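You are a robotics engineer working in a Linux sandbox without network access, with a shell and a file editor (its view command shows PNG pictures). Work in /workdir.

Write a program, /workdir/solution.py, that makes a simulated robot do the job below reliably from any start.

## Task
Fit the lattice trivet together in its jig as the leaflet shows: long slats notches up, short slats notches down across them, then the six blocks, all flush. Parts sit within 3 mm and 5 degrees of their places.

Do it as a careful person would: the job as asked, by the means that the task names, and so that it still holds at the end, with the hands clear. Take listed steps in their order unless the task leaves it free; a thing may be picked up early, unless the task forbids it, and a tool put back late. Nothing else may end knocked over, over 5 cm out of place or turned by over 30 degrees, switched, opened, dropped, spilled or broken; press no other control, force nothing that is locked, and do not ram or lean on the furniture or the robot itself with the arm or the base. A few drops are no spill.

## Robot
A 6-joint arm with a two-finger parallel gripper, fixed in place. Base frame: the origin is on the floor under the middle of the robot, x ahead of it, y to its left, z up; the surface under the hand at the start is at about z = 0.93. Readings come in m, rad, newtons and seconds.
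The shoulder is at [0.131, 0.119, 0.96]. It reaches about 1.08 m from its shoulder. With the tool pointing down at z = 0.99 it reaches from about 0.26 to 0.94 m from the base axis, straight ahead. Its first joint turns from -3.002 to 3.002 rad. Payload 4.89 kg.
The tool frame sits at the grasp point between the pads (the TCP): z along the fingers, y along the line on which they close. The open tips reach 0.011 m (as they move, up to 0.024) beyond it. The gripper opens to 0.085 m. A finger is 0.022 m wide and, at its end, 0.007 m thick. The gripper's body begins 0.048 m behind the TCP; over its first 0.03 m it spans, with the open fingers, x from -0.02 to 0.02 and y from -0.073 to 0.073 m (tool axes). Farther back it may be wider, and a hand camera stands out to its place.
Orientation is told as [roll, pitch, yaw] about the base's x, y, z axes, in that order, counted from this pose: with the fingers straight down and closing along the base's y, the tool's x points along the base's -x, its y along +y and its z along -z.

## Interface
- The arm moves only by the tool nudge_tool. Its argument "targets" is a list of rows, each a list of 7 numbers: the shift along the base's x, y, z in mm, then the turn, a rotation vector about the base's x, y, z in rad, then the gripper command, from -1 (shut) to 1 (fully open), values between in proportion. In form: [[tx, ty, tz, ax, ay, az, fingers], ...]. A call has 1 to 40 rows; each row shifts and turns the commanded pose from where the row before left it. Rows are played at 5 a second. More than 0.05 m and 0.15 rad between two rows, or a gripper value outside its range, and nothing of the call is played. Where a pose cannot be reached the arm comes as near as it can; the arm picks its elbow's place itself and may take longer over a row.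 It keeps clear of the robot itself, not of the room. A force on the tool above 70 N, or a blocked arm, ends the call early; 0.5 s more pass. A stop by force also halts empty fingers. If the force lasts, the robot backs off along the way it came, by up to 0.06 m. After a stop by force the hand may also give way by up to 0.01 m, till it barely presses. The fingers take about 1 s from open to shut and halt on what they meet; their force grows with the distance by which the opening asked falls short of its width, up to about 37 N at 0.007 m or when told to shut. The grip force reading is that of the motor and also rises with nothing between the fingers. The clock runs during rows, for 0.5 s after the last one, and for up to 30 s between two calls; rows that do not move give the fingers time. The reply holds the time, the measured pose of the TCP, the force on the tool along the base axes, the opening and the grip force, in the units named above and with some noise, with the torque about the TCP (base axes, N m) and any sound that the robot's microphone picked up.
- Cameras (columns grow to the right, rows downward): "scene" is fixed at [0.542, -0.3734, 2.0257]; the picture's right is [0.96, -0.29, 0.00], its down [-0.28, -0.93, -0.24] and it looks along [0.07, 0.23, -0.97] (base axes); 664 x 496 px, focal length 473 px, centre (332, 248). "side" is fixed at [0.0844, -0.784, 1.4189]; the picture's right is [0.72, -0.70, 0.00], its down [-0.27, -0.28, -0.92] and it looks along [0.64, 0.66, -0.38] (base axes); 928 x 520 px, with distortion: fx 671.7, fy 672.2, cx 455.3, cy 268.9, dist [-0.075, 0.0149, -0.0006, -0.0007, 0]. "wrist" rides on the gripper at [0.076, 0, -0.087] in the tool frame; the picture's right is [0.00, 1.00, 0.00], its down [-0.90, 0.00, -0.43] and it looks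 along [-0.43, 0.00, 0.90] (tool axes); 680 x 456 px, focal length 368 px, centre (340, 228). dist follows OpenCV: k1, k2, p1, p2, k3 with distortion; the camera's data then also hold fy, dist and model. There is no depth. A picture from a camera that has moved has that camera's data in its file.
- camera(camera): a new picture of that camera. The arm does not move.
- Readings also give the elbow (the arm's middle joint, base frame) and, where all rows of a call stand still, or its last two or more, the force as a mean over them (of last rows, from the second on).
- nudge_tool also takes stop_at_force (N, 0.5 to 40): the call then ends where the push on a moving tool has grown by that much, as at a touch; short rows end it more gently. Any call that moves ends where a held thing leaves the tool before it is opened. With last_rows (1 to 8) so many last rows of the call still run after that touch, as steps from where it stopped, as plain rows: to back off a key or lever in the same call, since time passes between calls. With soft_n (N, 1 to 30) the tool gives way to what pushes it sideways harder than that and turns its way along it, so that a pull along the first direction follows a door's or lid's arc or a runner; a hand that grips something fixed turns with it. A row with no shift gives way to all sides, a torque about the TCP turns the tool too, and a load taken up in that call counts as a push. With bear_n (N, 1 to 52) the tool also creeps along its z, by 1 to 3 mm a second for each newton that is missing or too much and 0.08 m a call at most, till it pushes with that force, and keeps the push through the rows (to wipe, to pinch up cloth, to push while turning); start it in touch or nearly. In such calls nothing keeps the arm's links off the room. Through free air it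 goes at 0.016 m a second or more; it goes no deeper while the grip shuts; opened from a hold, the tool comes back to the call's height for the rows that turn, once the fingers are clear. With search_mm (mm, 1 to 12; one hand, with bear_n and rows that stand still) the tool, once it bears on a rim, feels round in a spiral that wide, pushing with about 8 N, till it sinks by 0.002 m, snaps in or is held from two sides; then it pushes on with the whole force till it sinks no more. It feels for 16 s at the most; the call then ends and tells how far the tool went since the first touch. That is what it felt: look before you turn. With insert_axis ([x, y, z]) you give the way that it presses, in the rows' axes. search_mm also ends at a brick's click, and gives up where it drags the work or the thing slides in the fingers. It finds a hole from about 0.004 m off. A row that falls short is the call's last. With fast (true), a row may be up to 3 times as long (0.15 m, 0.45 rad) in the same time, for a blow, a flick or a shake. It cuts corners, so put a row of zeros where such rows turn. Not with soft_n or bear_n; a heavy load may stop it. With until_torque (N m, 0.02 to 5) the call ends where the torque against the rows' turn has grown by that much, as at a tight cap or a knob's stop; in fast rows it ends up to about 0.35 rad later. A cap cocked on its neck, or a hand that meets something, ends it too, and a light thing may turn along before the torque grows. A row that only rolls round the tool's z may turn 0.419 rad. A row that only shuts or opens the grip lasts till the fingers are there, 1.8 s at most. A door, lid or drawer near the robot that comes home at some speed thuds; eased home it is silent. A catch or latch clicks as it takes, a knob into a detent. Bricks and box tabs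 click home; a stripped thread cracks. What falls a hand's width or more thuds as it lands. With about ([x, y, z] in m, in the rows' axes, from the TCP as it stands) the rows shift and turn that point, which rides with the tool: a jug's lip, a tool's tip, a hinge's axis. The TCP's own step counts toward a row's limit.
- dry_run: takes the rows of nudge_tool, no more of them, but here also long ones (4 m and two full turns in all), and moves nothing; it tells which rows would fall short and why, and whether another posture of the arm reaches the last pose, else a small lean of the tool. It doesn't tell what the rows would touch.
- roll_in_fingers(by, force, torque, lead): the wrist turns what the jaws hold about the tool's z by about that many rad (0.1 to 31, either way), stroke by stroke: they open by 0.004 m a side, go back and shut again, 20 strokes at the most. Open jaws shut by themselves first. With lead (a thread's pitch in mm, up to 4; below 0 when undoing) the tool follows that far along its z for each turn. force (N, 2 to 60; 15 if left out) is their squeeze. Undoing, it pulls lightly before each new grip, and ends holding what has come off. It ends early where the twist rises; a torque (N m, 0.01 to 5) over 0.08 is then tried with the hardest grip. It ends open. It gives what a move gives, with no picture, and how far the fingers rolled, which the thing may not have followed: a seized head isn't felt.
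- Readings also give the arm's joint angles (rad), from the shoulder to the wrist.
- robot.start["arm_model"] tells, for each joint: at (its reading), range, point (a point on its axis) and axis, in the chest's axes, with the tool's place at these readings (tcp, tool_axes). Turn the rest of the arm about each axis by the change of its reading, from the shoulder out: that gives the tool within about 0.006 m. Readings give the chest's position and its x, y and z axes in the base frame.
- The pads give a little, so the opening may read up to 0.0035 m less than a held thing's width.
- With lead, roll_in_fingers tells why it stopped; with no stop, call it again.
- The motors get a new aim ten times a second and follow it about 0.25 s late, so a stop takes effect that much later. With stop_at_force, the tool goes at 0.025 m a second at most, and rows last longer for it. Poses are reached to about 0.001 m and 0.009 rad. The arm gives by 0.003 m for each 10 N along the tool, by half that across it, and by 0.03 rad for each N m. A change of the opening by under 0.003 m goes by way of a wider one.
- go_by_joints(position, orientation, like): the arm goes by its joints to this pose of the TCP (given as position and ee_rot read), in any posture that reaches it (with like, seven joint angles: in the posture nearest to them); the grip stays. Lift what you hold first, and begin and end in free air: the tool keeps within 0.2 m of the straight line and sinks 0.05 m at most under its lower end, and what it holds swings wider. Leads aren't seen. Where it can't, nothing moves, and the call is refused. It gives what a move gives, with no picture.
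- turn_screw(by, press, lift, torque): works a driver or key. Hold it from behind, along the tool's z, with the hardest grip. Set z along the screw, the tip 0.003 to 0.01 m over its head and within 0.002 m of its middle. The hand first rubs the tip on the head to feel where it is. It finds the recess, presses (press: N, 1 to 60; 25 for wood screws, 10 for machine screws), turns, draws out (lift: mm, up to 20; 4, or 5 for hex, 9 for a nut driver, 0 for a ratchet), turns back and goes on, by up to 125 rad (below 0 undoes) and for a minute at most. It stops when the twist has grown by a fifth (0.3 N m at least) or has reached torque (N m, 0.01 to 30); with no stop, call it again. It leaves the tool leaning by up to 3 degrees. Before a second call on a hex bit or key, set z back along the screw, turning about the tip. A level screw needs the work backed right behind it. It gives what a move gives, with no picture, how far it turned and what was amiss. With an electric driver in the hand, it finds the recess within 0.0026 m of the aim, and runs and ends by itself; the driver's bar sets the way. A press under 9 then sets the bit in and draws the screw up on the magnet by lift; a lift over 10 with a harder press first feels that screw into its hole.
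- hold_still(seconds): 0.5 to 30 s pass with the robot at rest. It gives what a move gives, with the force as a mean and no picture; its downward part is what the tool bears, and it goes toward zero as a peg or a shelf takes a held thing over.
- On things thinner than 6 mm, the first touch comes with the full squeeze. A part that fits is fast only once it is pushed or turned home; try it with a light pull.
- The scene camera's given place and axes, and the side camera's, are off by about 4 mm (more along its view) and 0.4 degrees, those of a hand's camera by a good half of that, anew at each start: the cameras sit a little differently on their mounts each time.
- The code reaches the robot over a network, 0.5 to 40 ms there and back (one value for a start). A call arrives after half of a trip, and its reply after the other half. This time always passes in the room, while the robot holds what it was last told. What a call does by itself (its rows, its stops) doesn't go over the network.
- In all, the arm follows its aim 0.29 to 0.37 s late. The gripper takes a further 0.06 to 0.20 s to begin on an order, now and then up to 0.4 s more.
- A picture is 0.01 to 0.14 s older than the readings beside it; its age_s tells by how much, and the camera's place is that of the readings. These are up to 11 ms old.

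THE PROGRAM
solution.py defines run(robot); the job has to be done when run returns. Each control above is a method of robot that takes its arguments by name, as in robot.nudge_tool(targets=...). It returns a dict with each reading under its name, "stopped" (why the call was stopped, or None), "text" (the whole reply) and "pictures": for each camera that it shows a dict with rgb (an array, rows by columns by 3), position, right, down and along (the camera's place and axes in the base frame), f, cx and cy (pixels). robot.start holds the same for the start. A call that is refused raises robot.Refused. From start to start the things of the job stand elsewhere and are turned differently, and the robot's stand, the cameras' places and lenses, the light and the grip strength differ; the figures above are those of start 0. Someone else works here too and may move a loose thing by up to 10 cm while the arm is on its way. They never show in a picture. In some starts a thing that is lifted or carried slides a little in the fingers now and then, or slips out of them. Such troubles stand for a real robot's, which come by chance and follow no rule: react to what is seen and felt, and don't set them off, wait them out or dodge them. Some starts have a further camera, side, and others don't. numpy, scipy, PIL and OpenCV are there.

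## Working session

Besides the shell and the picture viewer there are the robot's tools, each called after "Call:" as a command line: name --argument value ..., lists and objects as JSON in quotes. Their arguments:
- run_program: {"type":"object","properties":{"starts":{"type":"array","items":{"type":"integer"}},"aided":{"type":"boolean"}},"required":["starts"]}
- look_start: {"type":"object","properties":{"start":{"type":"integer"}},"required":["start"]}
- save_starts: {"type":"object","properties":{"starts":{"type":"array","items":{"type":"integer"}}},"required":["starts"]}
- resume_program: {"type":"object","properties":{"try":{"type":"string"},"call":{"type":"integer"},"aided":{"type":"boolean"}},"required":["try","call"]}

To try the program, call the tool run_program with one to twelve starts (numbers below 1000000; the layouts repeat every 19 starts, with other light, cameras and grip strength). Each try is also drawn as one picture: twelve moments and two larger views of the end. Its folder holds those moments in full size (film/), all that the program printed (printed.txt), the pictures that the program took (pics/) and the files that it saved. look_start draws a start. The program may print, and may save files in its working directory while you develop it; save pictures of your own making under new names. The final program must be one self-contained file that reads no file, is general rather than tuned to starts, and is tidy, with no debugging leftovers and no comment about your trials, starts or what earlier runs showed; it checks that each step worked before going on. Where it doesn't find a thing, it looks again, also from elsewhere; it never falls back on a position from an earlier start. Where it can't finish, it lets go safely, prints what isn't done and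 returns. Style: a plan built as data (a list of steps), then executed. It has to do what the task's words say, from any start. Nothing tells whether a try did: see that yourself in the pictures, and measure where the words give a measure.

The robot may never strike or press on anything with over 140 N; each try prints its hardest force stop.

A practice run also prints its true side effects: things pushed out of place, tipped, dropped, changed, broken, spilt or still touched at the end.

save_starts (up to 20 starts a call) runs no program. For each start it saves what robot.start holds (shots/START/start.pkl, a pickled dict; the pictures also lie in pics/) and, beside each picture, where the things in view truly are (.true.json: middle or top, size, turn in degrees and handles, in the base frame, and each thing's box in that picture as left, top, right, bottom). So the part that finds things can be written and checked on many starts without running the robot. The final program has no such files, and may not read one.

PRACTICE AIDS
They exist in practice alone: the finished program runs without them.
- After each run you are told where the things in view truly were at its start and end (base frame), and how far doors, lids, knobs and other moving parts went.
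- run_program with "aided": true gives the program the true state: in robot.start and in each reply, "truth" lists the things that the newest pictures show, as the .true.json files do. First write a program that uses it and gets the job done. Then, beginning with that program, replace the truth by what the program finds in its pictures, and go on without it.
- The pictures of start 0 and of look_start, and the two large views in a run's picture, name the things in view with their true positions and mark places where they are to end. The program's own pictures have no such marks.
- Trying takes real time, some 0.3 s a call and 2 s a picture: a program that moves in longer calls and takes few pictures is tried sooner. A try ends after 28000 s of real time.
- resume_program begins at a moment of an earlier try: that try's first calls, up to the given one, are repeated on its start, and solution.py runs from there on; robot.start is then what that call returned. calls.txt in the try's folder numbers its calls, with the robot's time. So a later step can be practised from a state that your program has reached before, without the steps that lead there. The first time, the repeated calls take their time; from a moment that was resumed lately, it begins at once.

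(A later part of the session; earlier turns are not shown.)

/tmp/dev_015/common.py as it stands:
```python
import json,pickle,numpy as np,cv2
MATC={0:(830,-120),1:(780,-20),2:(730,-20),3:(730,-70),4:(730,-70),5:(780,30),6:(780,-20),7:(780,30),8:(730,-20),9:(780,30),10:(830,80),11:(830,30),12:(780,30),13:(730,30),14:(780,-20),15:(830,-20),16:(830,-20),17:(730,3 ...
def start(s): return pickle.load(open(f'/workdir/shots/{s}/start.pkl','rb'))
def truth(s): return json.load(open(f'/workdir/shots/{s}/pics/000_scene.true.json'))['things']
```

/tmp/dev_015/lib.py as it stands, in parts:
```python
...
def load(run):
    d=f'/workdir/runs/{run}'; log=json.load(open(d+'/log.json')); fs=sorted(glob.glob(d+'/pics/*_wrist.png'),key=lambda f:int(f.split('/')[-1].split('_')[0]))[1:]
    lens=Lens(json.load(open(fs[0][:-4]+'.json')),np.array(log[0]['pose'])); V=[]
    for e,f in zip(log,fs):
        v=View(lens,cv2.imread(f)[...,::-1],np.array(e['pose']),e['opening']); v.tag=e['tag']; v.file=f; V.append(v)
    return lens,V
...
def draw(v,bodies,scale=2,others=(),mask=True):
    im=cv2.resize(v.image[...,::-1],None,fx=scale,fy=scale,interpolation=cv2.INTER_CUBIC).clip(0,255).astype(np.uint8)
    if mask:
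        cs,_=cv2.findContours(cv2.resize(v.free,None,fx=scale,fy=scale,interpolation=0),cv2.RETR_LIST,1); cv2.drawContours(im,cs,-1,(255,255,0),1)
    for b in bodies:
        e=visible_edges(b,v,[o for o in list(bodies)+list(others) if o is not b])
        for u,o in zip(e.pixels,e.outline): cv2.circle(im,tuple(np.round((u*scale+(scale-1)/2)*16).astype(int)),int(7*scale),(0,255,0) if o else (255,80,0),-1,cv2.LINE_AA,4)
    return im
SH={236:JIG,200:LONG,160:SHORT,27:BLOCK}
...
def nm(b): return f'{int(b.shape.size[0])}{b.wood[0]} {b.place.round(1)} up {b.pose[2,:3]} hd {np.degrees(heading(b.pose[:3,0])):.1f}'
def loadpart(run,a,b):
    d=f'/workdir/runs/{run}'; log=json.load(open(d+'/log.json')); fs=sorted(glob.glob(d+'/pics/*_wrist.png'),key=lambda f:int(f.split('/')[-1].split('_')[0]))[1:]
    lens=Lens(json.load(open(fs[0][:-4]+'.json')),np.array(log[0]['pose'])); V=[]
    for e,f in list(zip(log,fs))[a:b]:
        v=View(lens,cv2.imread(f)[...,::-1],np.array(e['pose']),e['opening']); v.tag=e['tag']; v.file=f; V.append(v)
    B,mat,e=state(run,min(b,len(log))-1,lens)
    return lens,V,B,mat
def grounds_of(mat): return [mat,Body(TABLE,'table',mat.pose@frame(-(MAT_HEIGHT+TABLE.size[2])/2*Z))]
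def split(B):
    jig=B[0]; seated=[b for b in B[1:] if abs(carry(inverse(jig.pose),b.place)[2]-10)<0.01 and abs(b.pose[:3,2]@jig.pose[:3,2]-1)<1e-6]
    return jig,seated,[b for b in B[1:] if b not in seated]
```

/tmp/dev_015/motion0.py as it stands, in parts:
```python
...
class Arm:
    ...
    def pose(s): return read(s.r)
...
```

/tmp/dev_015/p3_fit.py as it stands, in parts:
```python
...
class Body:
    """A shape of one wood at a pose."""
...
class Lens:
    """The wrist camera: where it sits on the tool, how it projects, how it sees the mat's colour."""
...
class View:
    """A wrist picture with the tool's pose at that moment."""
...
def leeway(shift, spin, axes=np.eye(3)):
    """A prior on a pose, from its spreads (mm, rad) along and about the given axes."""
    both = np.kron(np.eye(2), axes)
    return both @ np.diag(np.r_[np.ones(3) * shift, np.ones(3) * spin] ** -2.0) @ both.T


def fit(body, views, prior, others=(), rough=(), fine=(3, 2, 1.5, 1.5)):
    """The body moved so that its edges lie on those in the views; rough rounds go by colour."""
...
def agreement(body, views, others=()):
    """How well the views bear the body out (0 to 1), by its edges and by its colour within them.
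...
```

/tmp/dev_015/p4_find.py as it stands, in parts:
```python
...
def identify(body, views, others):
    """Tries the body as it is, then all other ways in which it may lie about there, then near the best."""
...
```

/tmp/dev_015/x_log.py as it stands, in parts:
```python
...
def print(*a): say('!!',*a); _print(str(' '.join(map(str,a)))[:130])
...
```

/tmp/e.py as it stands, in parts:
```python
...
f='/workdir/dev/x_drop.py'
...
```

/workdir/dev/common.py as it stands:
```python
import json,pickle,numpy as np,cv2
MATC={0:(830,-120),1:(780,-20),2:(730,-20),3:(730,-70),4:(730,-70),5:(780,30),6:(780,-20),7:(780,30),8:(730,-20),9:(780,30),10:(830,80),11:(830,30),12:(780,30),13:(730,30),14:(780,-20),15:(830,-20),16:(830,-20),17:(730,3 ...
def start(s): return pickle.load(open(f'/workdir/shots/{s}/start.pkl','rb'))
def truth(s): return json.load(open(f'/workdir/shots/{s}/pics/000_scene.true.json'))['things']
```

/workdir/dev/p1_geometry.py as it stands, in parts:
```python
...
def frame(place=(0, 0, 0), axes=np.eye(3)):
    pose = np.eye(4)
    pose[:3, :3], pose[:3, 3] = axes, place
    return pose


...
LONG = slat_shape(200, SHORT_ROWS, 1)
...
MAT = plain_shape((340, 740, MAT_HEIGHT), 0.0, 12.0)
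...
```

```bash
cd /workdir && cat dev/p6_job.py
```

```text
# ---------------------------------------------------------------- the job

Step = namedtuple("Step", "name shape wood x y")        # x and y: the part's place in the jig

PLAN = ([Step("long slat", LONG, "walnut", 0, y) for y in (-60, 60)]
        + [Step("long slat", LONG, "maple", 0, y) for y in (-20, 20)]
        + [Step("short slat", SHORT, "walnut", x, 0) for x in (-80, 80)]
        + [Step("short slat", SHORT, "maple", x, 0) for x in (-40, 40, 0)]
        + [Step("block", BLOCK, "padauk", x, y) for x in (-60, 60) for y in (-40, 40)]
        + [Step("block", BLOCK, "walnut", x, 0) for x in (-20, 20)])

# The heights above its seat at which a part's way gets narrow, and the level in it that has to fit.
MOUTHS = {LONG: [JIG_RAIL], SHORT: [PART_HEIGHT, PART_HEIGHT / 2], BLOCK: [PART_HEIGHT]}
WAIST = {LONG: -7.0, SHORT: 3.0, BLOCK: -7.0}

SURVEY = [(x, y) for k, x in enumerate((-230, -60, 100)) for y in (-380, -140, 100, 320)[::(-1) ** k]]
JIG_LOOKS = [(1.5, 0, 0), (0.6, 0.3, -0.1), (0, 0, 0.15), (0, 0, -0.4), (-0.6, -0.3, -0.1), (-1.5, 0, 0)]
PRESENT = 0.6                   # the share of a seat that shows its part's colour when the part is there
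ATTEMPTS = 16


def label(step):
    return f"{step.wood} {step.name} at ({step.x}, {step.y})"


def suits(part, step):
    return part.shape is step.shape and part.wood == step.wood


class Job(Bench):
    """Looks, takes and seats the parts."""

    def __init__(self, robot):
        super().__init__(Arm(robot))
        self.robot, self.lens = robot, Lens(robot.start["pictures"]["wrist"], self.arm.pose)
        self.take = self.held = None            # what is in the hand, and its pose in the tool's frame
        self.begun = set()                      # steps whose part may have got into its seat
        self.calibrated, self.surveys = False, 0

    # ---- going and looking

    def travel(self, goal):
        """Goes up, over everything on the table, and down to the goal."""
        ceiling = 25 + max(body.corners[:, 2].max() for body in self.things + [self.mat])
        load = np.vstack(hand_shape(round(self.arm.opening)).probes[::7])
        if self.take:
            load = np.vstack([load, carry(self.held, self.take.part.shape.corners)])

        def raised(pose):
            return shifted(pose, max(0.0, ceiling - carry(pose, load)[:, 2].min()) * Z)

        start = raised(self.arm.aim)
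        self.arm.go(start, *map(raised, self.arm.line(start, raised(goal), 34.0)), goal)

    def look(self):
        """A wrist picture. What is in the hand is measured anew and then left out of the picture."""
        picture = self.robot.camera(camera="wrist")["pictures"]["wrist"]
        view = View(self.lens, picture["rgb"], self.arm.pose, self.arm.opening)
        if self.take:
            self.measure_held(view)
            view.blank(view.free, self.take.part.shape.boxes, view.tool @ self.held)
        return view

    def look_at(self, place, distance, yaw=0.0, roll=0.0, pitch=0.0):
        """A picture from that far, with the place in its upper half, clear of the fingers."""
        axes = tool_pose(place, yaw, (roll, pitch))[:3, :3]
        spot = carry(self.lens.mount, distance * unit(np.array([0.0, -0.2, 1.0])))
        self.travel(self.arm.leant(frame(place - axes @ spot, axes), place))
        return self.look()

    def find_mat(self):
        """Finds the mat with the fixed camera; if it fails, again with the arm out of the way."""
        picture, home = self.robot.start["pictures"]["scene"], self.arm.aim
        for side in (-200, 200, None):
            self.mat = mat_in_scene(picture)
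            if self.mat:
                return
            if side:
                self.arm.go(tool_pose([400, side, home[2, 3]]))
                picture = self.robot.camera(camera="scene")["pictures"]["scene"]
        raise Trouble("the mat was not found")

    def grid(self, height, step):
        return level_grid(self.mat.place + [-100, -50, MAT_HEIGHT / 2 + height], 640, step)

    def survey(self):
        """Looks over the whole table, each time from other places, and finds everything anew."""
        if self.mat is None:
            self.find_mat()
        change = (0, 1, -1)[self.surveys % 3]
        self.surveys += 1
        views = [self.look_at(self.mat.place + [x - 30 * abs(change), y - 30 * abs(change), 0], 340,
                              0.3 * change, y / 1000) for x, y in SURVEY]
        if not self.calibrated:
            self.lens.mat_tint = mat_tint(self.mat, views)
        views += self.find_jig(views, 0.15 * change)
        if not self.calibrated:
            self.mat = fit_mat(self.mat, views, [self.jig])
        self.find_parts(views)
        present = {step: body for step, body in self.seated.items()
                   if top_colour(body, facing_views(views, body), self.besides(body)) > PRESENT}
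        if len(present) < len(self.seated):
            self.seated = present
            self.find_parts(views)
        if not self.calibrated:
            calibrate(self.lens, self.things, views, (3, 3, 2, 2, 1.5, 1.5), self.grounds)
            self.mat, self.calibrated = fit_mat(self.mat, views, self.things), True
            self.move_jig(frame(self.jig.place, squared_up(self.jig.pose[:3, :3], 0.015)))
        self.loose = [tidied(part) for part in self.loose]

    def find_jig(self, views, yaw):
        """Finds the jig in the views, then looks at it from all round. Returns these close views."""
        if self.jig is None or not self.jig_in_place(views):
            found = search(JIG, "jig", 1, views, [self.grid(20, 4.0)], [], [], 0.25)
            if not found:
                raise Trouble("the jig was not found")
            if self.jig is None:
                self.jig = found[0]
            poses = [found[0].pose @ flip for flip in symmetries(JIG)]
            self.move_jig(max(poses, key=lambda pose: pose[:3, 0] @ self.jig.pose[:3, 0]))
        close = [self.look_at(self.jig.place, 270, look[0] + yaw, *look[1:]) for look in JIG_LOOKS]
        if not self.calibrated:
            calibrate(self.lens, [self.jig], views + close, (10, 8, 6, 4, 3, 2, 1.5))
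        if not self.jig_in_place(close):
            raise Trouble("the jig was not where it had been seen")
        return close

    def jig_in_place(self, views, covers=()):
        """Whether the views show the jig where it was. A small shift that they show well is taken over."""
        others = [*self.seated.values(), *covers]
        jig = fit(self.jig, views, leeway([4, 4, 0.2], [0.001, 0.001, 0.03]), others, fine=(6, 4, 3, 2, 1.5))
        shift = np.linalg.norm(jig.corners - self.jig.corners, axis=1).max()
        mark = agreement(jig, views, others)
        if shift > 0.8 and mark > 0.56 and len(views) > 1:
            self.move_jig(jig.pose)
            return True
        return shift < 2.0 and mark > 0.4

    def move_jig(self, pose):
        move = pose @ inverse(self.jig.pose)
        self.jig = self.jig.at(pose)
        self.seated = {step: body.at(move @ body.pose) for step, body in self.seated.items()}

    def find_parts(self, views):
        """Finds the parts that are still to go in, the larger first, since a piece of one looks like a smaller."""
        self.loose = []
        wanted = Counter((step.shape, step.wood) for step in PLAN if step not in self.seated)
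        grids = [self.grid(5, 3.0)] + [level_grid(self.jig.place + z * Z, 260, 3.0) for z in (12, 30)]
        for (shape, wood), count in wanted.items():
            self.loose += search(shape, wood, count, views, grids, self.things, self.grounds)

    # ---- taking a part and setting it down

    def inspect(self, take):
        """Looks at the part from two places, the last just before the grip. Returns it as seen."""
        self.arm.set_opening(take.opening)
        before, part = take.tool @ frame(-55 * Z), take.part
        aside = take.tool[:3, 1] * np.sign((self.mat.place - 300 * X - part.place) @ take.tool[:3, 1])
        views = []
        for pose in (shifted(before, 50 * Z + 90 * aside), before):
            self.travel(pose)
            views.append(self.look())
        others = self.around(part)
        mark, seen = identify(part, views, others)
        if mark < LIKELY or agreement(seen, views[1:], others) < 0.3:
            raise Trouble("the part is no longer where it was seen")
        self.loose[self.loose.index(part)] = seen = tidied(seen)
        return seen

    def pick_up(self, take):
        arm, way = self.arm, take.tool[:3, 2]
        if np.linalg.norm(step_between(arm.aim, shifted(take.tool, -55 * way)) * [1, 1, 1, 99, 99, 99]) > 15:
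            self.travel(shifted(take.tool, -55 * way))
        arm.set_opening(take.opening)
        arm.settle(shifted(take.tool, -24 * way), 0.0)
        if arm.feel(take.tool[:3, 3] - arm.pose[:3, 3], 5.0, 2.5):
            arm.feel(-40 * way, 10.0, 5.0)
            raise Trouble("the fingers met something on their way to the part")
        arm.set_opening(0)
        if abs(arm.opening - take.grip.width) > 3.5:
            found = arm.opening
            arm.set_opening(max(take.opening, found + 6))
            arm.feel(-40 * way, 10.0, 5.0)
            raise Trouble(f"the fingers closed to {found:.0f} mm instead of {take.grip.width:.0f} mm")
        planned = inverse(take.grip.pose)
        offset = step_between(planned, inverse(arm.pose) @ take.part.pose)
        self.take, self.held = take, stepped(planned, offset * [1, 0, 1, 0, 1, 0])
        self.loose.remove(take.part)
        if arm.feel(20 * Z, 8.0, 4.0):
            raise Trouble("the part did not come up with the fingers")

    @property
    def holding(self):
        return self.take is not None and self.arm.opening > self.take.grip.width - 4

    def check_grip(self):
        if not self.holding:
            raise Trouble("the fingers are empty")

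    def measure_held(self, view):
        """Finds how the part sits in the fingers; it may have slid or swung between the pads."""
        self.check_grip()
        part, tool = self.take.part, view.tool
        prior = leeway([6, 0.3, 6], [0.005, 0.15, 0.005], tool[:3, :3])
        body = fit(part.at(tool @ self.held), [view], prior, fine=(5, 3, 2, 1.5, 1.5))
        best = (agreement(body, [view]), body)
        if best[0] < SURE:
            pads = frame((tip_depth(self.arm.opening) - 5) * Z)
            guesses = [part.at(tool @ pads @ frame([x, 0, z], turn(pitch * Y)) @ inverse(pads) @ self.held)
                       for x, z, pitch in product((0, -6, 6), (0, 5), (0, -0.1, 0.1, -0.25, 0.25))]
            other = best_fit(guesses, [view], (), prior)
            best = other if other[0] > best[0] + 0.04 else best
        if best[0] > 0.3:
            self.held = inverse(tool) @ best[1].pose
        return best[0]

    def let_go(self, opening, way):
        """Opens the fingers and draws them back against that way."""
        self.take = None
        self.arm.set_opening(opening)
        self.arm.go(shifted(self.arm.aim, -12 * way), step=3.0)
        self.arm.go(shifted(self.arm.aim, -30 * way), step=10.0)

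    def set_down(self, axes):
        """Sets the held part down with the given axes but for the yaw; lacking a place, back as it lay."""
        take, pose = self.take, self.resting_pose(self.take, self.held, axes)
        pose = take.part.pose if pose is None else pose
        self.travel(shifted(pose @ inverse(self.held), 40 * Z))
        self.look()
        tool = pose @ inverse(self.held)
        self.arm.settle(shifted(tool, 28 * Z), 0.0)
        self.loose.append(take.part.at(pose))
        if self.arm.feel(-22 * Z, 4.0, 3.0):
            raise Trouble("the part met something on its way down")
        self.arm.feel((tool[2, 3] - 3 - self.arm.pose[2, 3]) * Z, 2.5, 0.8)
        self.let_go(take.opening, self.arm.pose[:3, 2])

    # ---- seating a part

    def seat_of(self, step):
        return self.jig.pose @ frame([step.x, step.y, PART_HEIGHT / 2], turn(QUARTER * (step.shape is SHORT) * Z))

    def goal_of(self, step):
        """The held part's pose in its seat, in the one of its like turns that suits the arm best."""
        return min((self.seat_of(step) @ flip for flip in symmetries(step.shape)),
                   key=lambda pose: self.awkwardness(pose @ inverse(self.held)))

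    def lower(self, step, aside):
        """Lowers the held part into its seat, as far as the fingers have room. Returns whether it went in."""
        arm, shape, up = self.arm, step.shape, self.jig.pose[:3, 2]
        top = MOUTHS[shape][0] + 2.5
        high = shifted(self.goal_of(step), aside + top * up)
        tool = arm.leant(high @ inverse(self.held), carry(high, WAIST[shape] * Z),
                         None if shape is BLOCK else high[:3, 0])
        home = shifted(tool, -top * up)

        def height():
            return (arm.pose - home)[:3, 3] @ up

        lowest = next((z for z in np.arange(0.0, top, 1.0) if clear(
            hand_at(shifted(home, z * up), self.take.grip.width + 8), self.things, 1.0)), top)
        arm.go(shifted(home, 45 * up), step=10.0)
        levels = np.maximum([z + 2.5 for z in MOUTHS[shape]] + [0.0], lowest)
        for start, end in zip(levels, levels[1:]):
            arm.settle(shifted(home, start * up), shape.size[0] / 2)
            for force in (4.0, 8.0, 8.0):
                if height() > end + 1.8:
                    arm.feel((end - height()) * up, force)
            self.check_grip()
            if height() > end + 2.0:
                return False
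        return True

    def seat(self, step):
        self.begun.add(step)
        self.travel(shifted(self.goal_of(step) @ inverse(self.held), 70 * Z))
        if not self.jig_in_place([self.look()]):
            raise Trouble("the jig is no longer where it was seen")
        for x, y in ((0, 0), (0, 0), (0.8, 0), (-0.8, 0), (0, 0.8), (0, -0.8)):
            if self.lower(step, self.jig.pose[:3, :3] @ [x, y, 0]):
                return self.let_go(self.take.grip.width + 8, -Z)
            self.arm.go(shifted(self.arm.aim, 30 * Z), step=5.0)
            self.look()
        raise Trouble("the part did not go into its seat")

    def press(self, step, force):
        """Presses the part home with the shut fingers. Returns how far above flush they came to rest.

        Where the jig juts out over the mat it would tip, so there they only touch the part.
        """
        seat, reach, heights = self.seat_of(step), max(0.0, step.shape.size[0] / 2 - 40), []
        yaw = (heading(seat[:3, 0]) + QUARTER) % np.pi - QUARTER
        self.arm.set_opening(0)
        for x in sorted({-reach, reach}):
            spot = carry(seat, np.array([x, 0, PART_HEIGHT / 2]))
            tool = self.arm.leant(tool_pose(spot + tip_depth(0) * Z, yaw), spot)
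            self.travel(shifted(tool, 35 * Z))
            if not self.arm.feel(-21 * Z, 4.0, 3.0):
                self.arm.settle(shifted(tool, 14 * Z), 0.0)
                firm = self.over_mat(np.array([spot, self.jig.place]), 6.0)
                depth, *touch = (4.0, force, 2.0) if firm else (0.0, 1.2, 0.8)
                self.arm.feel((tool[2, 3] - depth - self.arm.pose[2, 3]) * Z, *touch)
            heights.append(self.arm.pose[2, 3] - tool[2, 3])
            self.arm.go(shifted(self.arm.aim, 20 * Z), step=8.0)
        return max(heights)

    def confirm(self, step):
        """Whether the part is seen in its seat and, pressed home, is felt to be flush."""
        self.seated.pop(step, None)
        body = Body(step.shape, step.wood, self.seat_of(step))
        ahead = heading(body.place) + 0.15 * (self.surveys % 3 - 1)
        side = np.copysign(0.7, yaw_and_lean(self.arm.aim)[0] - ahead)
        views = [self.look_at(body.place, 235, ahead + yaw) for yaw in (side, -side)]
        if not self.jig_in_place(views, [body]):
            raise Trouble("the jig is no longer where it was seen")
        body = body.at(self.seat_of(step))
        if (top_colour(body, views, [self.jig, *self.seated.values()]) < PRESENT
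                or all(self.press(step, force) > 2.2 for force in (8.0, 20.0))):
            return False
        self.seated[step] = body
        self.loose = [part for part in self.loose if not coincide(part, body)]
        return True

    # ---- carrying out the plan

    def advance(self, step):
        """Takes a part for the step and seats it or, if it lies badly, sets it down better.

        What lies loose on the jig is in the way and is taken first.
        """
        if step in self.begun and self.confirm(step):
            return
        parts = [part for part in self.loose if self.on_jig(part.corners).any()]
        parts = parts or [part for part in self.loose if suits(part, step)]
        take, axes = self.plan_take([self.inspect(self.plan_take(parts)[0])])
        self.pick_up(take)
        self.begun.discard(step)
        if axes is not None or not suits(take.part, step):
            return self.set_down(np.eye(3) if axes is None else axes)
        self.seat(step)
        if not self.confirm(step):
            raise Trouble("the part is not flush in its seat")

    def free_hand(self):
        """Sets down what the fingers still hold, as it lay, and opens them."""
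        if self.holding:
            self.set_down(squared_up(self.take.part.pose[:3, :3]))
        self.take = None
        self.arm.set_opening(max(self.arm.opening, 45))

    def review(self):
        """Looks at the whole trivet once more, and again closely at any part in doubt."""
        views = [self.look_at(self.jig.place, 250, *look) for look in JIG_LOOKS[1:5]]
        for step in PLAN:
            body = self.seated[step]
            others = self.besides(body)
            seen = fit(body, views, leeway([0.25, 0.25, 3], 0.02), others, fine=(5, 4, 3, 2, 1.5))
            sure = agreement(seen, views, others) > LIKELY and abs(seen.corners - body.corners).max() < 2
            if not sure and not self.confirm(step):
                raise Trouble(f"the {label(step)} is no longer flush in its seat")

    def work(self):
        """Goes through the plan. After any trouble it frees the hand and looks at everything anew."""
        attempts, stale = Counter(), True
        while True:
            step = next((step for step in PLAN if step not in self.seated), None)
            attempts[step] += 1
            if attempts[step] > ATTEMPTS:
                return
            try:
                if stale:
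                    self.free_hand()
                    self.survey()
                    stale = False
                elif step:
                    self.advance(step)
                else:
                    return self.review()
            except Trouble as trouble:
                print(f"{label(step) if step else 'last look'}: {trouble}")
                stale = True

    def withdraw(self):
        self.free_hand()
        if self.mat:
            self.travel(tool_pose([max(self.mat.place[0] - 300, 450), self.mat.place[1], self.mat.place[2] + 230]))


def run(robot):
    job = Job(robot)
    try:
        job.work()
        job.withdraw()
    except (Trouble, robot.Refused) as trouble:
        print("Stopped:", trouble)
    missing = [label(step) for step in PLAN if step not in job.seated]
    print("Not done: " + "; ".join(missing) if missing else "The trivet is complete.")
```

```bash
cd /workdir && cat dev/lib.py dev/x_log.py dev/x_drop.py dev/ed.py dev/t_v.py; ls runs | tail -20; ls runs/016_start9 | head; cat runs/016_start9/printed.txt | head -40
```

```text
import glob,json,sys,time
exec(''.join(open(f).read() for f in sorted(glob.glob('/workdir/dev/p*.py'))))
sys.path.insert(0,'/workdir/dev')
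from common import MATC,truth
np.set_printoptions(precision=2,suppress=True,linewidth=170)
def load(run):
    d=f'/workdir/runs/{run}'; log=json.load(open(d+'/log.json')); fs=sorted(glob.glob(d+'/pics/*_wrist.png'),key=lambda f:int(f.split('/')[-1].split('_')[0]))[1:]
    lens=Lens(json.load(open(fs[0][:-4]+'.json')),np.array(log[0]['pose'])); V=[]
    for e,f in zip(log,fs):
        v=View(lens,cv2.imread(f)[...,::-1],np.array(e['pose']),e['opening']); v.tag=e['tag']; v.file=f; V.append(v)
    return lens,V
def body_of(t):
    n=t['name']; shape=JIG if 'jig' in n else LONG if 'long' in n else SHORT if 'short' in n else BLOCK
    wood=[w for w in ('jig','walnut','maple','padauk') if w in n][0]
    p=np.array(t['centre'])*1000.
    if shape is JIG: p[2]+=JIG_BASE-16
    return Body(shape,wood,frame(p,turn(np.radians(t['yaw'])*Z)))
def draw(v,bodies,scale=2,others=(),mask=True):
    im=cv2.resize(v.image[...,::-1],None,fx=scale,fy=scale,interpolation=cv2.INTER_CUBIC).clip(0,255).astype(np.uint8)
    if mask:
        cs,_=cv2.findContours(cv2.resize(v.free,None,fx=scale,fy=scale,interpolation=0),cv2.RETR_LIST,1); cv2.drawContours(im,cs,-1,(255,255,0),1)
    for b in bodies:
        e=visible_edges(b,v,[o for o in list(bodies)+list(others) if o is not b])
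        for u,o in zip(e.pixels,e.outline): cv2.circle(im,tuple(np.round((u*scale+(scale-1)/2)*16).astype(int)),int(7*scale),(0,255,0) if o else (255,80,0),-1,cv2.LINE_AA,4)
    return im
SH={236:JIG,200:LONG,160:SHORT,27:BLOCK}
def state(run,i,lens):
    e=json.load(open(f'/workdir/runs/{run}/log.json'))[i]; lens.mount=np.array(e['mount']); lens.mat_tint=np.array(e['tint'])
    return [Body(SH[a],w,np.array(p)) for a,w,p in e['things']],Body(MAT,'mat',np.array(e['mat'])),e
def crop(v,place,bodies,r=80,s=4,others=()):
    c=v.project(place[None])[0].astype(int); im=draw(v,bodies,s,others); im=cv2.copyMakeBorder(im,s*r,s*r,s*r,s*r,0)
    c=np.clip(c,0,[679,455]); return im[s*c[1]:s*(c[1]+2*r),s*c[0]:s*(c[0]+2*r)]
def nm(b): return f'{int(b.shape.size[0])}{b.wood[0]} {b.place.round(1)} up {b.pose[2,:3]} hd {np.degrees(heading(b.pose[:3,0])):.1f}'
def loadpart(run,a,b):
    d=f'/workdir/runs/{run}'; log=json.load(open(d+'/log.json')); fs=sorted(glob.glob(d+'/pics/*_wrist.png'),key=lambda f:int(f.split('/')[-1].split('_')[0]))[1:]
    lens=Lens(json.load(open(fs[0][:-4]+'.json')),np.array(log[0]['pose'])); V=[]
    for e,f in list(zip(log,fs))[a:b]:
        v=View(lens,cv2.imread(f)[...,::-1],np.array(e['pose']),e['opening']); v.tag=e['tag']; v.file=f; V.append(v)
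    B,mat,e=state(run,min(b,len(log))-1,lens)
    return lens,V,B,mat
def grounds_of(mat): return [mat,Body(TABLE,'table',mat.pose@frame(-(MAT_HEIGHT+TABLE.size[2])/2*Z))]
def split(B):
    jig=B[0]; seated=[b for b in B[1:] if abs(carry(inverse(jig.pose),b.place)[2]-10)<0.01 and abs(b.pose[:3,2]@jig.pose[:3,2]-1)<1e-6]
    return jig,seated,[b for b in B[1:] if b not in seated]


# ---- dev logging
import json, time, io, contextlib, traceback
np.set_printoptions(precision=2,suppress=True,linewidth=200)
K=np.array([1,1,1,57.3,57.3,57.3]); LOG=[]; TEXT=[]; _print=print
def say(*a):
    TEXT.append(' '.join(str(x) for x in a)); open('dev.txt','w').write('\n'.join(TEXT)+'\n')
def print(*a): say('!!',*a); _print(str(' '.join(map(str,a)))[:130])
def wrap(cls,name,before=None,after=None):
    f=getattr(cls,name)
    def g(self,*a,**k):
        st=before(self,*a,**k) if before else None
        r=f(self,*a,**k)
        if after: after(self,r,st,*a,**k)
        return r
    setattr(cls,name,g)
def sh(t):
    y,l=yaw_and_lean(t); return f'{t[:3,3].round().astype(int)} yaw {np.degrees(y):.0f} lean {np.degrees(l).round().astype(int)}'
def nm(b): return f'{int(b.shape.size[0])}{b.wood[0]} {b.place.round(1)} up {b.pose[2,:3]}'
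def pack(b): return [int(b.shape.size[0]),b.wood,b.pose.tolist()]
def _look(self,*a):
    LOG.append(dict(tag=traceback.extract_stack()[-3].name+'<'+traceback.extract_stack()[-4].name,pose=self.arm.pose.tolist(),opening=self.arm.opening,mount=self.lens.mount.tolist(),tint=list(map(float,self.lens.mat_tint)),
        held=pack(self.take.part.at(self.held)) if self.take else None,things=[pack(b) for b in self.things],mat=self.mat.pose.tolist()))
    if len(LOG)%5==0: json.dump(LOG,open('log.json','w'))
wrap(Job,'look',_look)
wrap(Job,'survey',None,lambda s,r,st:say('survey',len(LOG),'jig',nm(s.jig),round(np.degrees(heading(s.jig.pose[:3,0])),2),'loose',len(s.loose),'seated',len(s.seated),'mount',step_between(s.lens.given,s.lens.mount)*K,'on jig',[nm(p) for p in s.loose if s.on_jig(p.place)]))
wrap(Job,'advance',lambda s,step:say('==',label(step),'t',round(s.arm.reply['clock']),'pic',len(LOG)))
wrap(Job,'inspect',None,lambda s,r,st,t:say(' seen',nm(r),'moved',(r.place-t.part.place).round(1)))
wrap(Job,'pick_up',lambda s,t:say(' take',sh(t.tool),'w',t.grip.width,t.opening,'grip',t.grip.pose[:3,3].round()))
wrap(Job,'measure_held',lambda s,v:s.held,lambda s,r,st,v:say('  held',len(LOG)-1,round(r,2),(step_between(st,s.held)*K)[[0,1,2,4]],round(s.arm.opening,1)))
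wrap(Job,'set_down',None,lambda s,r,st,*a:say(' set down',nm(s.loose[-1]),sh(s.arm.aim)))
wrap(Job,'press',None,lambda s,r,st,step,f:say('  felt',round(r,1)))
wrap(Job,'move_jig',lambda s,p:say(' JIG MOVE',step_between(s.jig.pose,p)*K))
CUR={}
def _low(s,step,aside): CUR.update(job=s,goal=s.goal_of(step))
def _lowd(s,r,st,step,aside): CUR.clear(); r or say('  RETRY')
wrap(Job,'lower',_low,_lowd)
def _err(arm):
    j=CUR['job']; e=step_between(CUR['goal'],arm.pose@j.held) if j.take else np.zeros(6); R=CUR['goal'][:3,:3]; return np.r_[e[:3]@R,e[3:]@R*57.3]
def _feel(arm,r,st,shift,force,*a):
    if CUR: say('  feel',force,'STOP' if r else 'ok',st[[0,1,2,5]],'->',_err(arm),*((arm.reply['contact_force'],arm.reply['ft_torque']) if r else ()))
    elif r and force!=8.0: say('  touch',force,sh(arm.pose),arm.reply['contact_force'],arm.reply['stopped'][:60])
wrap(Arm,'feel',lambda arm,*a:_err(arm) if CUR else None,_feel)
_ag=agreement; LAST=[]
def agreement(*a,**k):
    m=_ag(*a,**k); LAST.append(m); del LAST[:-8]; return m
_tc=top_colour
def top_colour(b,*a):
    r=_tc(b,*a)
    if r<0.9: say('  colour',nm(b),round(r,2))
    return r
wrap(Job,'jig_in_place',None,lambda s,r,st,v,*a:(not r or LAST[-1]<0.56) and say('  jig',len(v),r,round(LAST[-1],2)))
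_run=run
def run(robot):
    t0=time.time()
    try: _run(robot)
    except Exception:
        say(traceback.format_exc()); raise
    finally: json.dump(LOG,open('log.json','w')); say('real',round(time.time()-t0),'pics',len(LOG))

# ---- dev only: let parts fall on their way, to practise the recovery
DROP=dict(n=0,rng=None,done=set())
_seat=Job.seat
def _dseat(self,step):
    if DROP['rng'] is None: DROP['rng']=np.random.default_rng(int(abs(self.lens.mount[:3,3].sum()*1e6))%100000)
    rng=DROP['rng']
    if step not in DROP['done'] and rng.random()<0.55:
        DROP['done'].add(step); self.begun.add(step)
        goal=shifted(self.goal_of(step)@inverse(self.held),70*Z); a=self.arm.aim
        way=a[:3,3]-goal[:3,3]; way[2]=0; f=min(1,rng.uniform(0,1)**1.5*260/np.linalg.norm(way))
        ya,yb=yaw_and_lean(a)[0],yaw_and_lean(goal)[0]
        self.travel(self.arm.leant(tool_pose(goal[:3,3]+f*way-rng.uniform(0,20)*Z,yb+f*(ya-yb))))
        say(' DROP over',carry(inverse(self.jig.pose),(self.arm.pose@self.held)[:3,3]).round())
        self.arm.set_opening(self.take.grip.width+8); self.arm.set_opening(0)
        raise Trouble('dropped on purpose')
    return _seat(self,step)
Job.seat=_dseat
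p1,p2,p3,p4,p5,p6=[f'/workdir/dev/{x}.py' for x in ('p1_geometry','p2_arm','p3_fit','p4_find','p5_plan','p6_job')]
xl='/workdir/dev/x_log.py'
def sub(f,a,b,n=1):
    s=open(f).read(); assert s.count(a)>=1,(f,a); open(f,'w').write(s.replace(a,b) if n==0 else s.replace(a,b,n))
def between(f,a,b,new):
    s=open(f).read(); i=s.index(a); j=s.index(b,i); open(f,'w').write(s[:i]+new+s[j:])
import sys; sys.path.insert(0,'dev')
from lib import *
rows=[]
for run,i,wood,place in (('015_start12',334,'walnut',[740,50,990]),('015_start12',414,'walnut',[827,92,998]),('015_start0',388,'walnut',[890,-118,991])):
    lens,V,B,mat=loadpart(run,i-18,i); jig,seated,loose=split(B); known=[jig]+seated; place=np.array(place,float)
    row=[crop(V[k],place,[],r=50,s=3) for k in (-6,-4,-3,-1)]
    print(run,i,len(seated))
    for z in (12,30):
        grid=level_grid(jig.place+z*Z,150,3.0)
        image=chart(V,[wood],grid,known)
        row.append(cv2.cvtColor(cv2.resize((image*255).astype(np.uint8),(300,300),interpolation=0),8))
        for pose in rectangles(image,grid,BLOCK.size[:2],4,np.array([0.0,QUARTER])):
            t=time.time(); m,b=identify(Body(BLOCK,wood,pose),V,known+grounds_of(mat))
            print('  ',z,pose[:3,3].round(),round(m,2),nm(b),'gap',round(gap(b,known,4),1),round(time.time()-t,1))
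    rows.append(np.hstack(row))
cv2.imwrite('view/a.png',np.vstack(rows))
013_start8
014_start19
014_start23
014_start27
014_start31
014_start36
014_start41
014_start43
015_start0
015_start12
015_start17
015_start3
015_start4
015_start8
016_start11
016_start13
016_start14
016_start18
016_start2
016_start9
calls.txt
dev.txt
film
film.png
log.json
pics
printed.txt
solution.py
walnut long slat at (0, 60): dropped on purpose
maple long slat at (0, -20): dropped on purpose
walnut short slat at (-80, 0): dropped on purpose
walnut short slat at (-80, 0): the part did not go into its seat
walnut short slat at (-80, 0): the part did not go into its seat
walnut short slat at (-80, 0): the part did not go into its seat
walnut short slat at (-80, 0): the part is not flush in its seat
walnut short slat at (-80, 0): the part did not go into its seat
walnut short slat at (-80, 0): the part did not go into its seat
walnut short slat at (-80, 0): the part is not flush in its seat
Not done: walnut short slat at (-80, 0); walnut short slat at (80, 0); maple short slat at (-40, 0); maple short slat at (40, 0); 
```

```bash
cd /workdir && cat runs/016_start9/dev.txt | head -120
```

```text
 JIG MOVE [0. 0. 0. 0. 0. 0.]
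 JIG MOVE [ 0.    0.    0.    0.03 -0.06 -0.  ]
survey 18 jig 236j [779.8  29.8 964.7] up [-0.  0.  1.] 89.97 loose 15 seated 0 mount [-0.48 -1.07 -3.9  -0.25 -0.04  0.17] on jig []
== walnut long slat at (0, -60) t 62 pic 18
 seen 200w [790.  285.  950.5] up [0. 0. 1.] moved [-0.2 -0.1  0.1]
 take [770 285 972] yaw -0 lean [0 0] w 12.0 30.0 grip [-20.   0.  21.]
  held 20 0.77 [-0.18  0.23 -0.22 -0.73] 12.3
  feel 4.0 ok [-0.32 -0.17  9.95  0.09] -> [-0.16  0.23  1.01  0.06  0.02 -0.03]
  felt -0.1
== walnut long slat at (0, 60) t 174 pic 23
 seen 200w [568.1 160.6 945.7] up [-0.05 -0.13  0.99] moved [0.3 0.3 0.6]
 take [557 179 966] yaw -66 lean [ 1 -8] w 12.0 30.0 grip [20.  0. 21.]
 DROP over [ 3. 64. 75.]
!! walnut long slat at (0, 60): dropped on purpose
survey 43 jig 236j [779.8  29.8 964.7] up [-0.  0.  1.] 89.97 loose 14 seated 1 mount [-0.48 -1.07 -3.9  -0.25 -0.04  0.17] on jig ['200w [717.4  31.9 978.7] up [ 0.  1. -0.]']
== walnut long slat at (0, 60) t 265 pic 43
  felt 0.0
== maple long slat at (0, -20) t 331 pic 45
 seen 200m [789.8 239.6 951.3] up [-0.  0.  1.] moved [ 0.  -0.1  0.6]
 take [770 240 973] yaw -0 lean [0 0] w 12.0 30.0 grip [-20.   0.  21.]
 DROP over [ 37. -21.  76.]
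!! maple long slat at (0, -20): dropped on purpose
survey 65 jig 236j [779.8  29.8 964.7] up [-0.  0.  1.] 89.97 loose 13 seated 2 mount [-0.48 -1.07 -3.9  -0.25 -0.04  0.17] on jig ['200m [794.7  67.8 979.9] up [ 0.05 -0.01  1.  ]']
== maple long slat at (0, -20) t 421 pic 65
  colour 200m [799.8  29.8 974.7] up [-0.  0.  1.] 0.51
 seen 200m [794.9  68.  980.2] up [ 0.05 -0.02  1.  ] moved [0.2 0.2 0.3]
 take [ 792   87 1003] yaw -81 lean [3 0] w 12.0 30.0 grip [20.  0. 21.]
  held 69 0.67 [-0.69  0.14  0.16 -0.7 ] 12.1
  feel 4.0 ok [0.03 0.06 9.98 0.06] -> [-0.02 -0.44  0.92  0.06  0.09 -0.12]
  felt -0.1
== maple long slat at (0, 20) t 543 pic 72
 seen 200m [657.9 361.1 950.8] up [0. 0. 1.] moved [-0.3  0.3 -0.5]
 take [638 360 972] yaw 3 lean [0 0] w 12.0 30.0 grip [-20.   0.  21.]
  held 74 0.7 [-0.29  0.09  0.17 -0.64] 12.3
  feel 4.0 ok [ 0.27 -0.5   9.4   0.05] -> [ 0.73 -0.05  0.76 -0.05 -0.07  0.05]
  felt -0.1
== walnut short slat at (-80, 0) t 622 pic 77
 seen 160w [ 745.8 -214.4  951. ] up [-0. -0.  1.] moved [-0.  -0.2  0.5]
 take [ 746 -214  975] yaw 31 lean [0 0] w 12.0 30.0 grip [ 0.  0. 24.]
 DROP over [-244.   34.   65.]
!! walnut short slat at (-80, 0): dropped on purpose
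survey 97 jig 236j [779.8  29.8 964.7] up [-0.  0.  1.] 89.97 loose 11 seated 4 mount [-0.48 -1.07 -3.9  -0.25 -0.04  0.17] on jig []
== walnut short slat at (-80, 0) t 704 pic 97
  colour 160w [779.8 -50.2 974.7] up [0. 0. 1.] 0.16
 seen 160w [ 745.7 -214.3  950.4] up [-0. -0.  1.] moved [ 0.1 -0.2 -0.7]
 take [ 746 -214  975] yaw 31 lean [0 0] w 12.0 30.0 grip [ 0.  0. 24.]
  held 101 0.77 [-0.12  0.1   0.06 -0.14] 12.1
  feel 4.0 STOP [ 0.26  0.36 21.76 -0.09] -> [-0.26  0.36 19.06  0.1   0.26 -0.09] [-0.4, 0.1, 1.6] [-0.01, 0.05, 0.01]
  feel 8.0 ok [-0.26  0.36 19.06 -0.09] -> [ 0.54 -0.1  15.36 -0.3   0.26 -0.2 ]
  feel 8.0 ok [ 0.54 -0.1  15.36 -0.2 ] -> [ 0.64 -0.1  14.96 -0.3   0.26 -0.09]
  RETRY
  held 102 0.8 [-0.12  0.07  0.13  4.7 ] 12.1
  feel 4.0 STOP [ 0.07 -0.35 22.39  0.16] -> [ 0.02 -0.25 19.29 -0.14 -0.02  0.27] [0.7, 0.5, 0.4] [0.01, 0.03, -0.01]
  feel 8.0 ok [ 0.02 -0.25 19.29  0.27] -> [ 0.55 -0.19 15.88 -0.25  0.15  0.27]
  feel 8.0 ok [ 0.55 -0.19 15.88  0.27] -> [ 0.72 -0.37 15.39 -0.2  -0.02  0.27]
  RETRY
  held 103 0.79 [-0.09  0.    1.12  5.49] 12.1
  feel 4.0 STOP [-0.26  0.49 22.88  0.14] -> [-0.11  0.65 19.27 -0.21 -0.09  0.23] [0.6, 0.8, 0.4] [-0.02, 0.04, -0.03]
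  feel 8.0 STOP [-0.11  0.65 19.27  0.23] -> [ 0.34  0.89 18.67 -0.32  0.03  0.1 ] [0.4, 0.8, 0.0] [0.02, 0.0, -0.02]
  feel 8.0 ok [ 0.34  0.89 18.67  0.1 ] -> [ 0.1   0.5  16.14 -0.33  0.37  0.22]
  RETRY
  held 104 0.72 [ 0.12 -0.02  0.77  3.99] 12.1
  feel 4.0 STOP [-0.36 -0.99 23.15  0.14] -> [-0.51 -1.19 19.14 -0.07  0.06  0.14] [0.6, -0.3, 1.8] [-0.04, 0.02, -0.01]
  feel 8.0 STOP [-0.51 -1.19 19.14  0.14] -> [-0.61 -1.19 18.94 -0.07  0.06  0.14] [1.1, 0.4, 1.7] [-0.01, 0.05, -0.01]
  feel 8.0 STOP [-0.61 -1.19 18.94  0.14] -> [-0.81 -1.19 18.94 -0.07  0.06  0.14] [0.3, -0.5, 1.5] [-0.01, 0.06, 0.0]
  RETRY
  held 105 0.73 [ 0.29 -0.01 -0.64 -0.15] 12.1
  feel 4.0 STOP [-1.27  0.5  23.16 -0.23] -> [-1.42  0.4  19.35  0.02  0.32 -0.23] [0.4, -0.6, 1.1] [0.0, 0.07, 0.01]
  feel 8.0 STOP [-1.42  0.4  19.35 -0.23] -> [-1.42  0.   18.83  0.02  0.55 -0.23] [0.1, 0.1, -0.2] [-0.02, 0.03, 0.02]
  feel 8.0 ok [-1.42  0.   18.83 -0.23] -> [-0.99 -0.04 16.31 -0.09  0.72 -0.14]
  RETRY
  held 106 0.74 [0.61 0.03 2.12 5.28] 12.1
  feel 4.0 STOP [ 1.12 -0.36 22.6  -0.21] -> [ 0.87 -0.36 19.59 -0.24 -0.02 -0.21] [0.3, -0.3, 1.5] [-0.01, 0.05, 0.01]
  feel 8.0 STOP [ 0.87 -0.36 19.59 -0.21] -> [ 0.89 -0.31 17.26 -0.35  0.15 -0.19] [0.3, 0.6, 0.1] [0.01, 0.03, -0.02]
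  feel 8.0 ok [ 0.89 -0.31 17.26 -0.19] -> [ 0.88 -0.43 16.03 -0.4   0.38 -0.21]
  RETRY
  held 107 0.6 [ 0.86 -0.06 -0.71  2.48] 12.1
!! walnut short slat at (-80, 0): the part did not go into its seat
  held 108 0.85 [-1.    0.01  0.43  0.14] 12.1
  touch 2.5 [ 701 -237  976] yaw -28 lean [-10 -19] [-0.7, -0.4, 0.2] stopped in row 11: the force on the tool changed by as much 
 set down 160w [ 709.3 -240.4  950.5] up [-0. -0.  1.] [ 687 -229 1014] yaw -28 lean [-10 -19]
survey 127 jig 236j [779.8  29.8 964.7] up [-0.  0.  1.] 89.97 loose 11 seated 4 mount [-0.48 -1.07 -3.9  -0.25 -0.04  0.17] on jig []
== walnut short slat at (-80, 0) t 929 pic 127
  colour 160w [779.8 -50.2 974.7] up [0. 0. 1.] 0.14
 seen 160w [ 708.7 -241.   950.6] up [0. 0. 1.] moved [-0.  -0.1 -0.1]
 take [ 709 -241  975] yaw -29 lean [0 0] w 12.0 30.0 grip [ 0.  0. 24.]
  held 131 0.85 [-0.06  0.15  0.29 -0.3 ] 12.2
  feel 4.0 STOP [-0.16 -0.47 23.05  0.29] -> [-0.31 -0.27 19.15  0.02 -0.11  0.29] [0.6, 0.6, 0.5] [0.0, 0.03, -0.03]
  feel 8.0 ok [-0.31 -0.27 19.15  0.29] -> [-0.38 -0.32 15.25  0.14 -0.39  0.23]
  feel 8.0 ok [-0.38 -0.32 15.25  0.23] -> [-0.61 -0.12 13.95  0.14 -0.33  0.23]
  feel 4.0 STOP [-0.34 -0.4  13.45  0.06] -> [-1.06 -0.1  10.45 -0.26  0.01  0.17] [4.1, 1.2, 1.5] [-0.04, 0.06, 0.01]
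  feel 8.0 STOP [-1.06 -0.1  10.45  0.17] -> [-1.01 -0.1  10.55 -0.26  0.12  0.17] [4.4, 0.2, 1.4] [0.01, -0.02, -0.01]
  feel 8.0 STOP [-1.01 -0.1  10.55  0.17] -> [-0.94 -0.1  10.65 -0.26  0.18  0.17] [3.4, 0.4, 0.9] [0.0, -0.08, -0.02]
  RETRY
  held 132 0.81 [ 0.02  0.04 -1.3   8.86] 12.2
  feel 4.0 STOP [ 0.39  0.08 22.78 -0.11] -> [ 0.37  0.08 22.89  0.02 -0.2  -0.11] [0.9, 0.2, 0.3] [0.02, -0.05, 0.02]
  feel 8.0 STOP [ 0.37  0.08 22.89 -0.11] -> [ 0.49  0.13 22.88  0.14 -0.25 -0.12] [-0.3, -1.0, 1.7] [0.03, -0.06, -0.02]
  feel 8.0 STOP [ 0.49  0.13 22.88 -0.12] -> [ 0.59  0.13 22.88  0.14 -0.25 -0.12] [-0.6, 0.3, 1.3] [0.02, -0.04, -0.01]
  RETRY
  held 133 0.7 [ 0.14 -0.07 -0.32 -4.79] 12.2
  feel 4.0 STOP [ 0.1  -1.14 22.9  -0.22] -> [ 0.18 -1.22 22.59  0.3  -0.45 -0.22] [-0.2, 0.3, 2.2] [-0.01, -0.1, 0.02]
  feel 8.0 STOP [ 0.18 -1.22 22.59 -0.22] -> [ 0.15 -0.79 20.9   0.13 -0.16 -0.04] [-0.8, -0.8, 1.0] [-0.03, -0.09, 0.01]
  feel 8.0 STOP [ 0.15 -0.79 20.9  -0.04] -> [ 0.25 -0.79 20.8   0.13 -0.16 -0.04] [-0.8, 0.5, 2.0] [0.0, -0.13, 0.01]
  RETRY
  held 134 0.59 [-0.09  0.07  1.04 -6.19] 12.2
  feel 4.0 STOP [ 0.39  0.99 22.26 -0.13] -> [ 0.14  1.04 21.56  0.15  0.01 -0.12] [1.3, 0.5, 1.5] [-0.01, -0.15, 0.0]
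  feel 8.0 STOP [ 0.14  1.04 21.56 -0.12] -> [-0.16  1.07 21.36  0.21  0.01 -0.12] [-0.1, -0.3, 0.7] [0.01, -0.12, -0.01]
  feel 8.0 STOP [-0.16  1.07 21.36 -0.12] -> [-0.01  1.17 21.36  0.2  -0.11 -0.12] [0.2, 0.8, 1.5] [0.0, -0.11, 0.07]
  RETRY
  held 135 0.81 [-0.14 -0.07 -0.18 -4.17] 12.2
  feel 4.0 STOP [ 0.47 -0.01 23.48 -0.  ] -> [ 0.72  0.01 20.28 -0.09 -0.   -0.11] [-0.7, -1.0, 0.5] [0.01, -0.07, -0.02]
  feel 8.0 STOP [ 0.72  0.01 20.28 -0.11] -> [ 0.62  0.01 20.18  0.14 -0.   -0.09] [0.6, 0.3, 0.7] [0.0, -0.04, -0.01]
  feel 8.0 STOP [ 0.62  0.01 20.18 -0.09] -> [ 0.77 -0.29 20.19 -0.09 -0.12 -0.11] [-0.1, -1.0, 1.2] [0.05, -0.05, 0.04]
  RETRY
  held 136 0.76 [-1.11 -0.13 -1.62 -1.58] 12.2
  feel 4.0 STOP [-0.2   0.24 22.94  0.05] -> [-0.25  0.44 22.14  0.12 -0.42  0.05] [0.3, -0.8, 1.2] [0.03, -0.11, -0.03]
  feel 8.0 STOP [-0.25  0.44 22.14  0.05] -> [ 0.06  0.29 21.72  0.01  0.03  0.04] [-0.3, 1.3, 1.1] [0.03, -0.05, -0.02]
  feel 8.0 STOP [ 0.06  0.29 21.72  0.04] -> [-0.67  0.31 21.63  0.29 -0.14  0.08] [0.0, -0.5, -0.2] [0.03, 0.03, -0.03]
  RETRY
  held 137 0.73 [-0.31  0.   -0.04 -1.7 ] 12.2
```

```bash
cd /workdir && cat > dev/t_c.py <<'E'
import sys; sys.path.insert(0,'dev')
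from lib import *
lens,V,B,mat=loadpart('016_start9',43,45); jig,seated,loose=split(B)
body=Body(LONG,'walnut',jig.pose@frame([0,60,10]))
print(nm(body)); others=[jig]+seated
print('agree',agreement(body,V,others), 'fit',agreement(fit(body,V,leeway([0.25,0.25,3],0.02),others,fine=(5,4,3,2,1.5)),V,others))
t=time.time(); m,b=identify(body,V,others+grounds_of(mat)); print(m,nm(b),time.time()-t)
cv2.imwrite('view/a.png',np.hstack([draw(v,[body],1.5,others) for v in V]))
E
python3 dev/t_c.py
```

```text
200w [719.8  29.8 974.7] up [-0.  0.  1.] hd 90.0
agree 0.07507609690750475 fit 0.07653488890801699
0.7065599016685433 200w [717.4  32.2 978.5] up [-0.    1.    0.01] hd 93.8 1.7701523303985596
```

View /workdir/view/a.png

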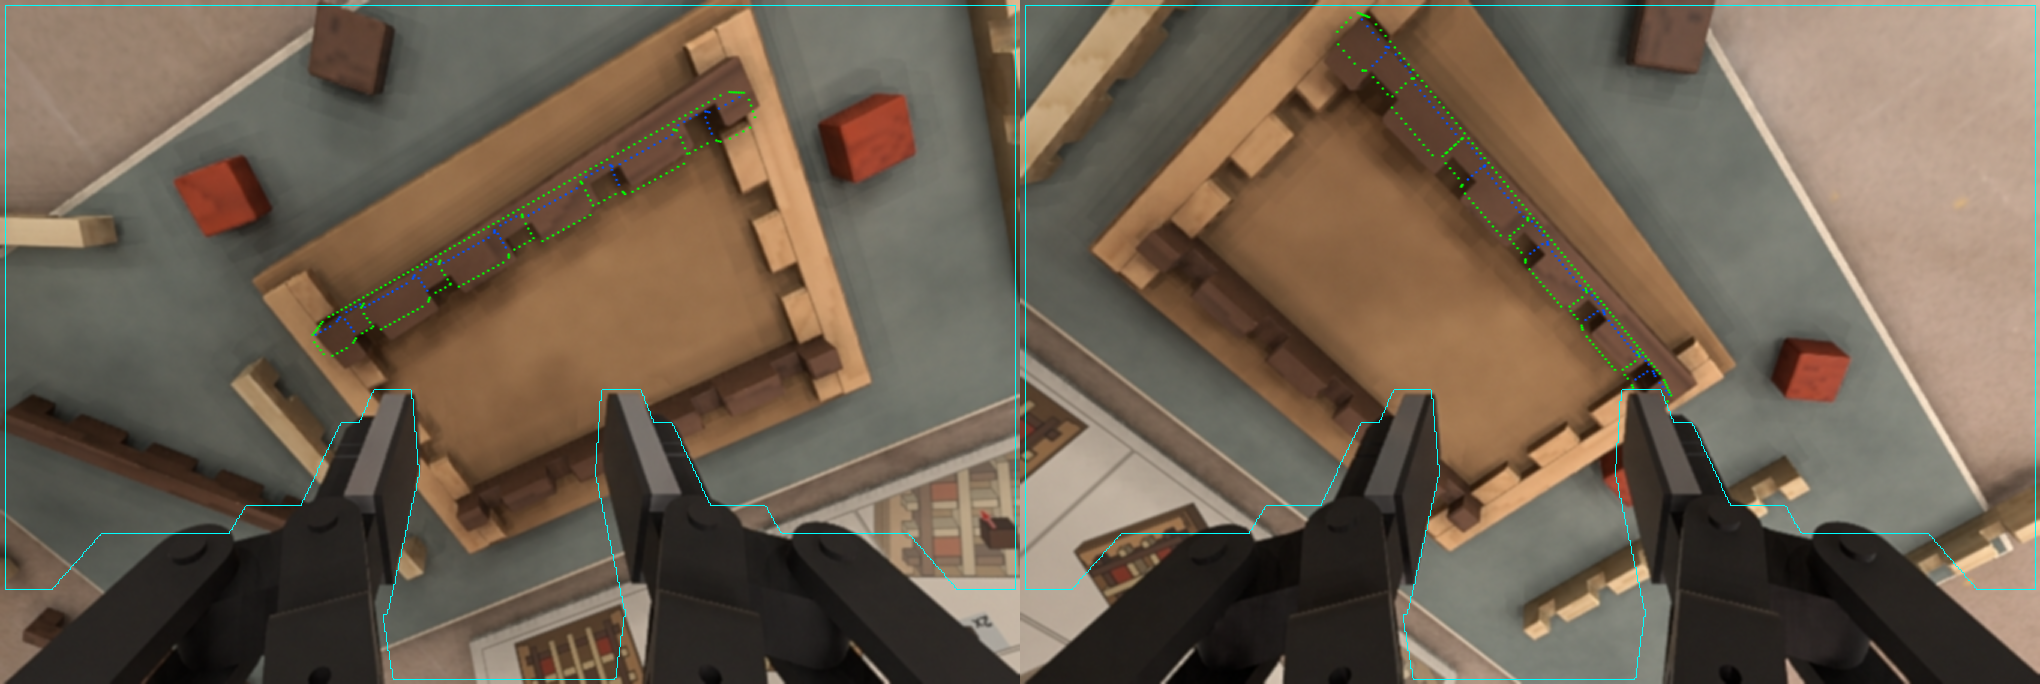

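```bash
cd /workdir && cat > dev/t_c.py <<'E'
import sys; sys.path.insert(0,'dev')
from lib import *
import re
def views_at(run,idx,log,fs):
    lens=Lens(json.load(open(fs[0][:-4]+'.json')),np.array(log[0]['pose'])); V=[]
    for i in idx:
        e=log[i]; V.append(View(lens,cv2.imread(fs[i])[...,::-1],np.array(e['pose']),e['opening']))
    lens.mount=np.array(e['mount']); lens.mat_tint=np.array(e['tint'])
    return V,[Body(SH[a],w,np.array(p)) for a,w,p in e['things']],Body(MAT,'mat',np.array(e['mat']))
for run in sys.argv[1:]:
    d=f'/workdir/runs/{run}'; log=json.load(open(d+'/log.json')); fs=sorted(glob.glob(d+'/pics/*_wrist.png'),key=lambda f:int(f.split('/')[-1].split('_')[0]))[1:]
    marks=[(int(m[5]),m[1],m[2],int(m[3]),int(m[4])) for m in (re.match(r'== (\w+) (\w+)[\w ]* at \((-?\d+), (-?\d+)\) t \d+ pic (\d+)',l) for l in open(d+'/dev.txt')) if m]
    i=0; out=[]
    while i<len(log)-1:
        if 'confirm' in log[i]['tag'] or (log[i]['tag'].startswith('look_at<<listcomp') and False):
            pass
        i+=1
    print(run,Counter(e['tag'] for e in log))
    break
E
python3 dev/t_c.py 016_start9; python3 --version
```

```text
016_start9 Counter({'look_at<survey': 132, 'look_at<find_jig': 66, 'seat<_dseat': 49, 'look_at<confirm': 28, 'inspect<g': 26, 'set_down<g': 5})
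Python 3.13.15
```

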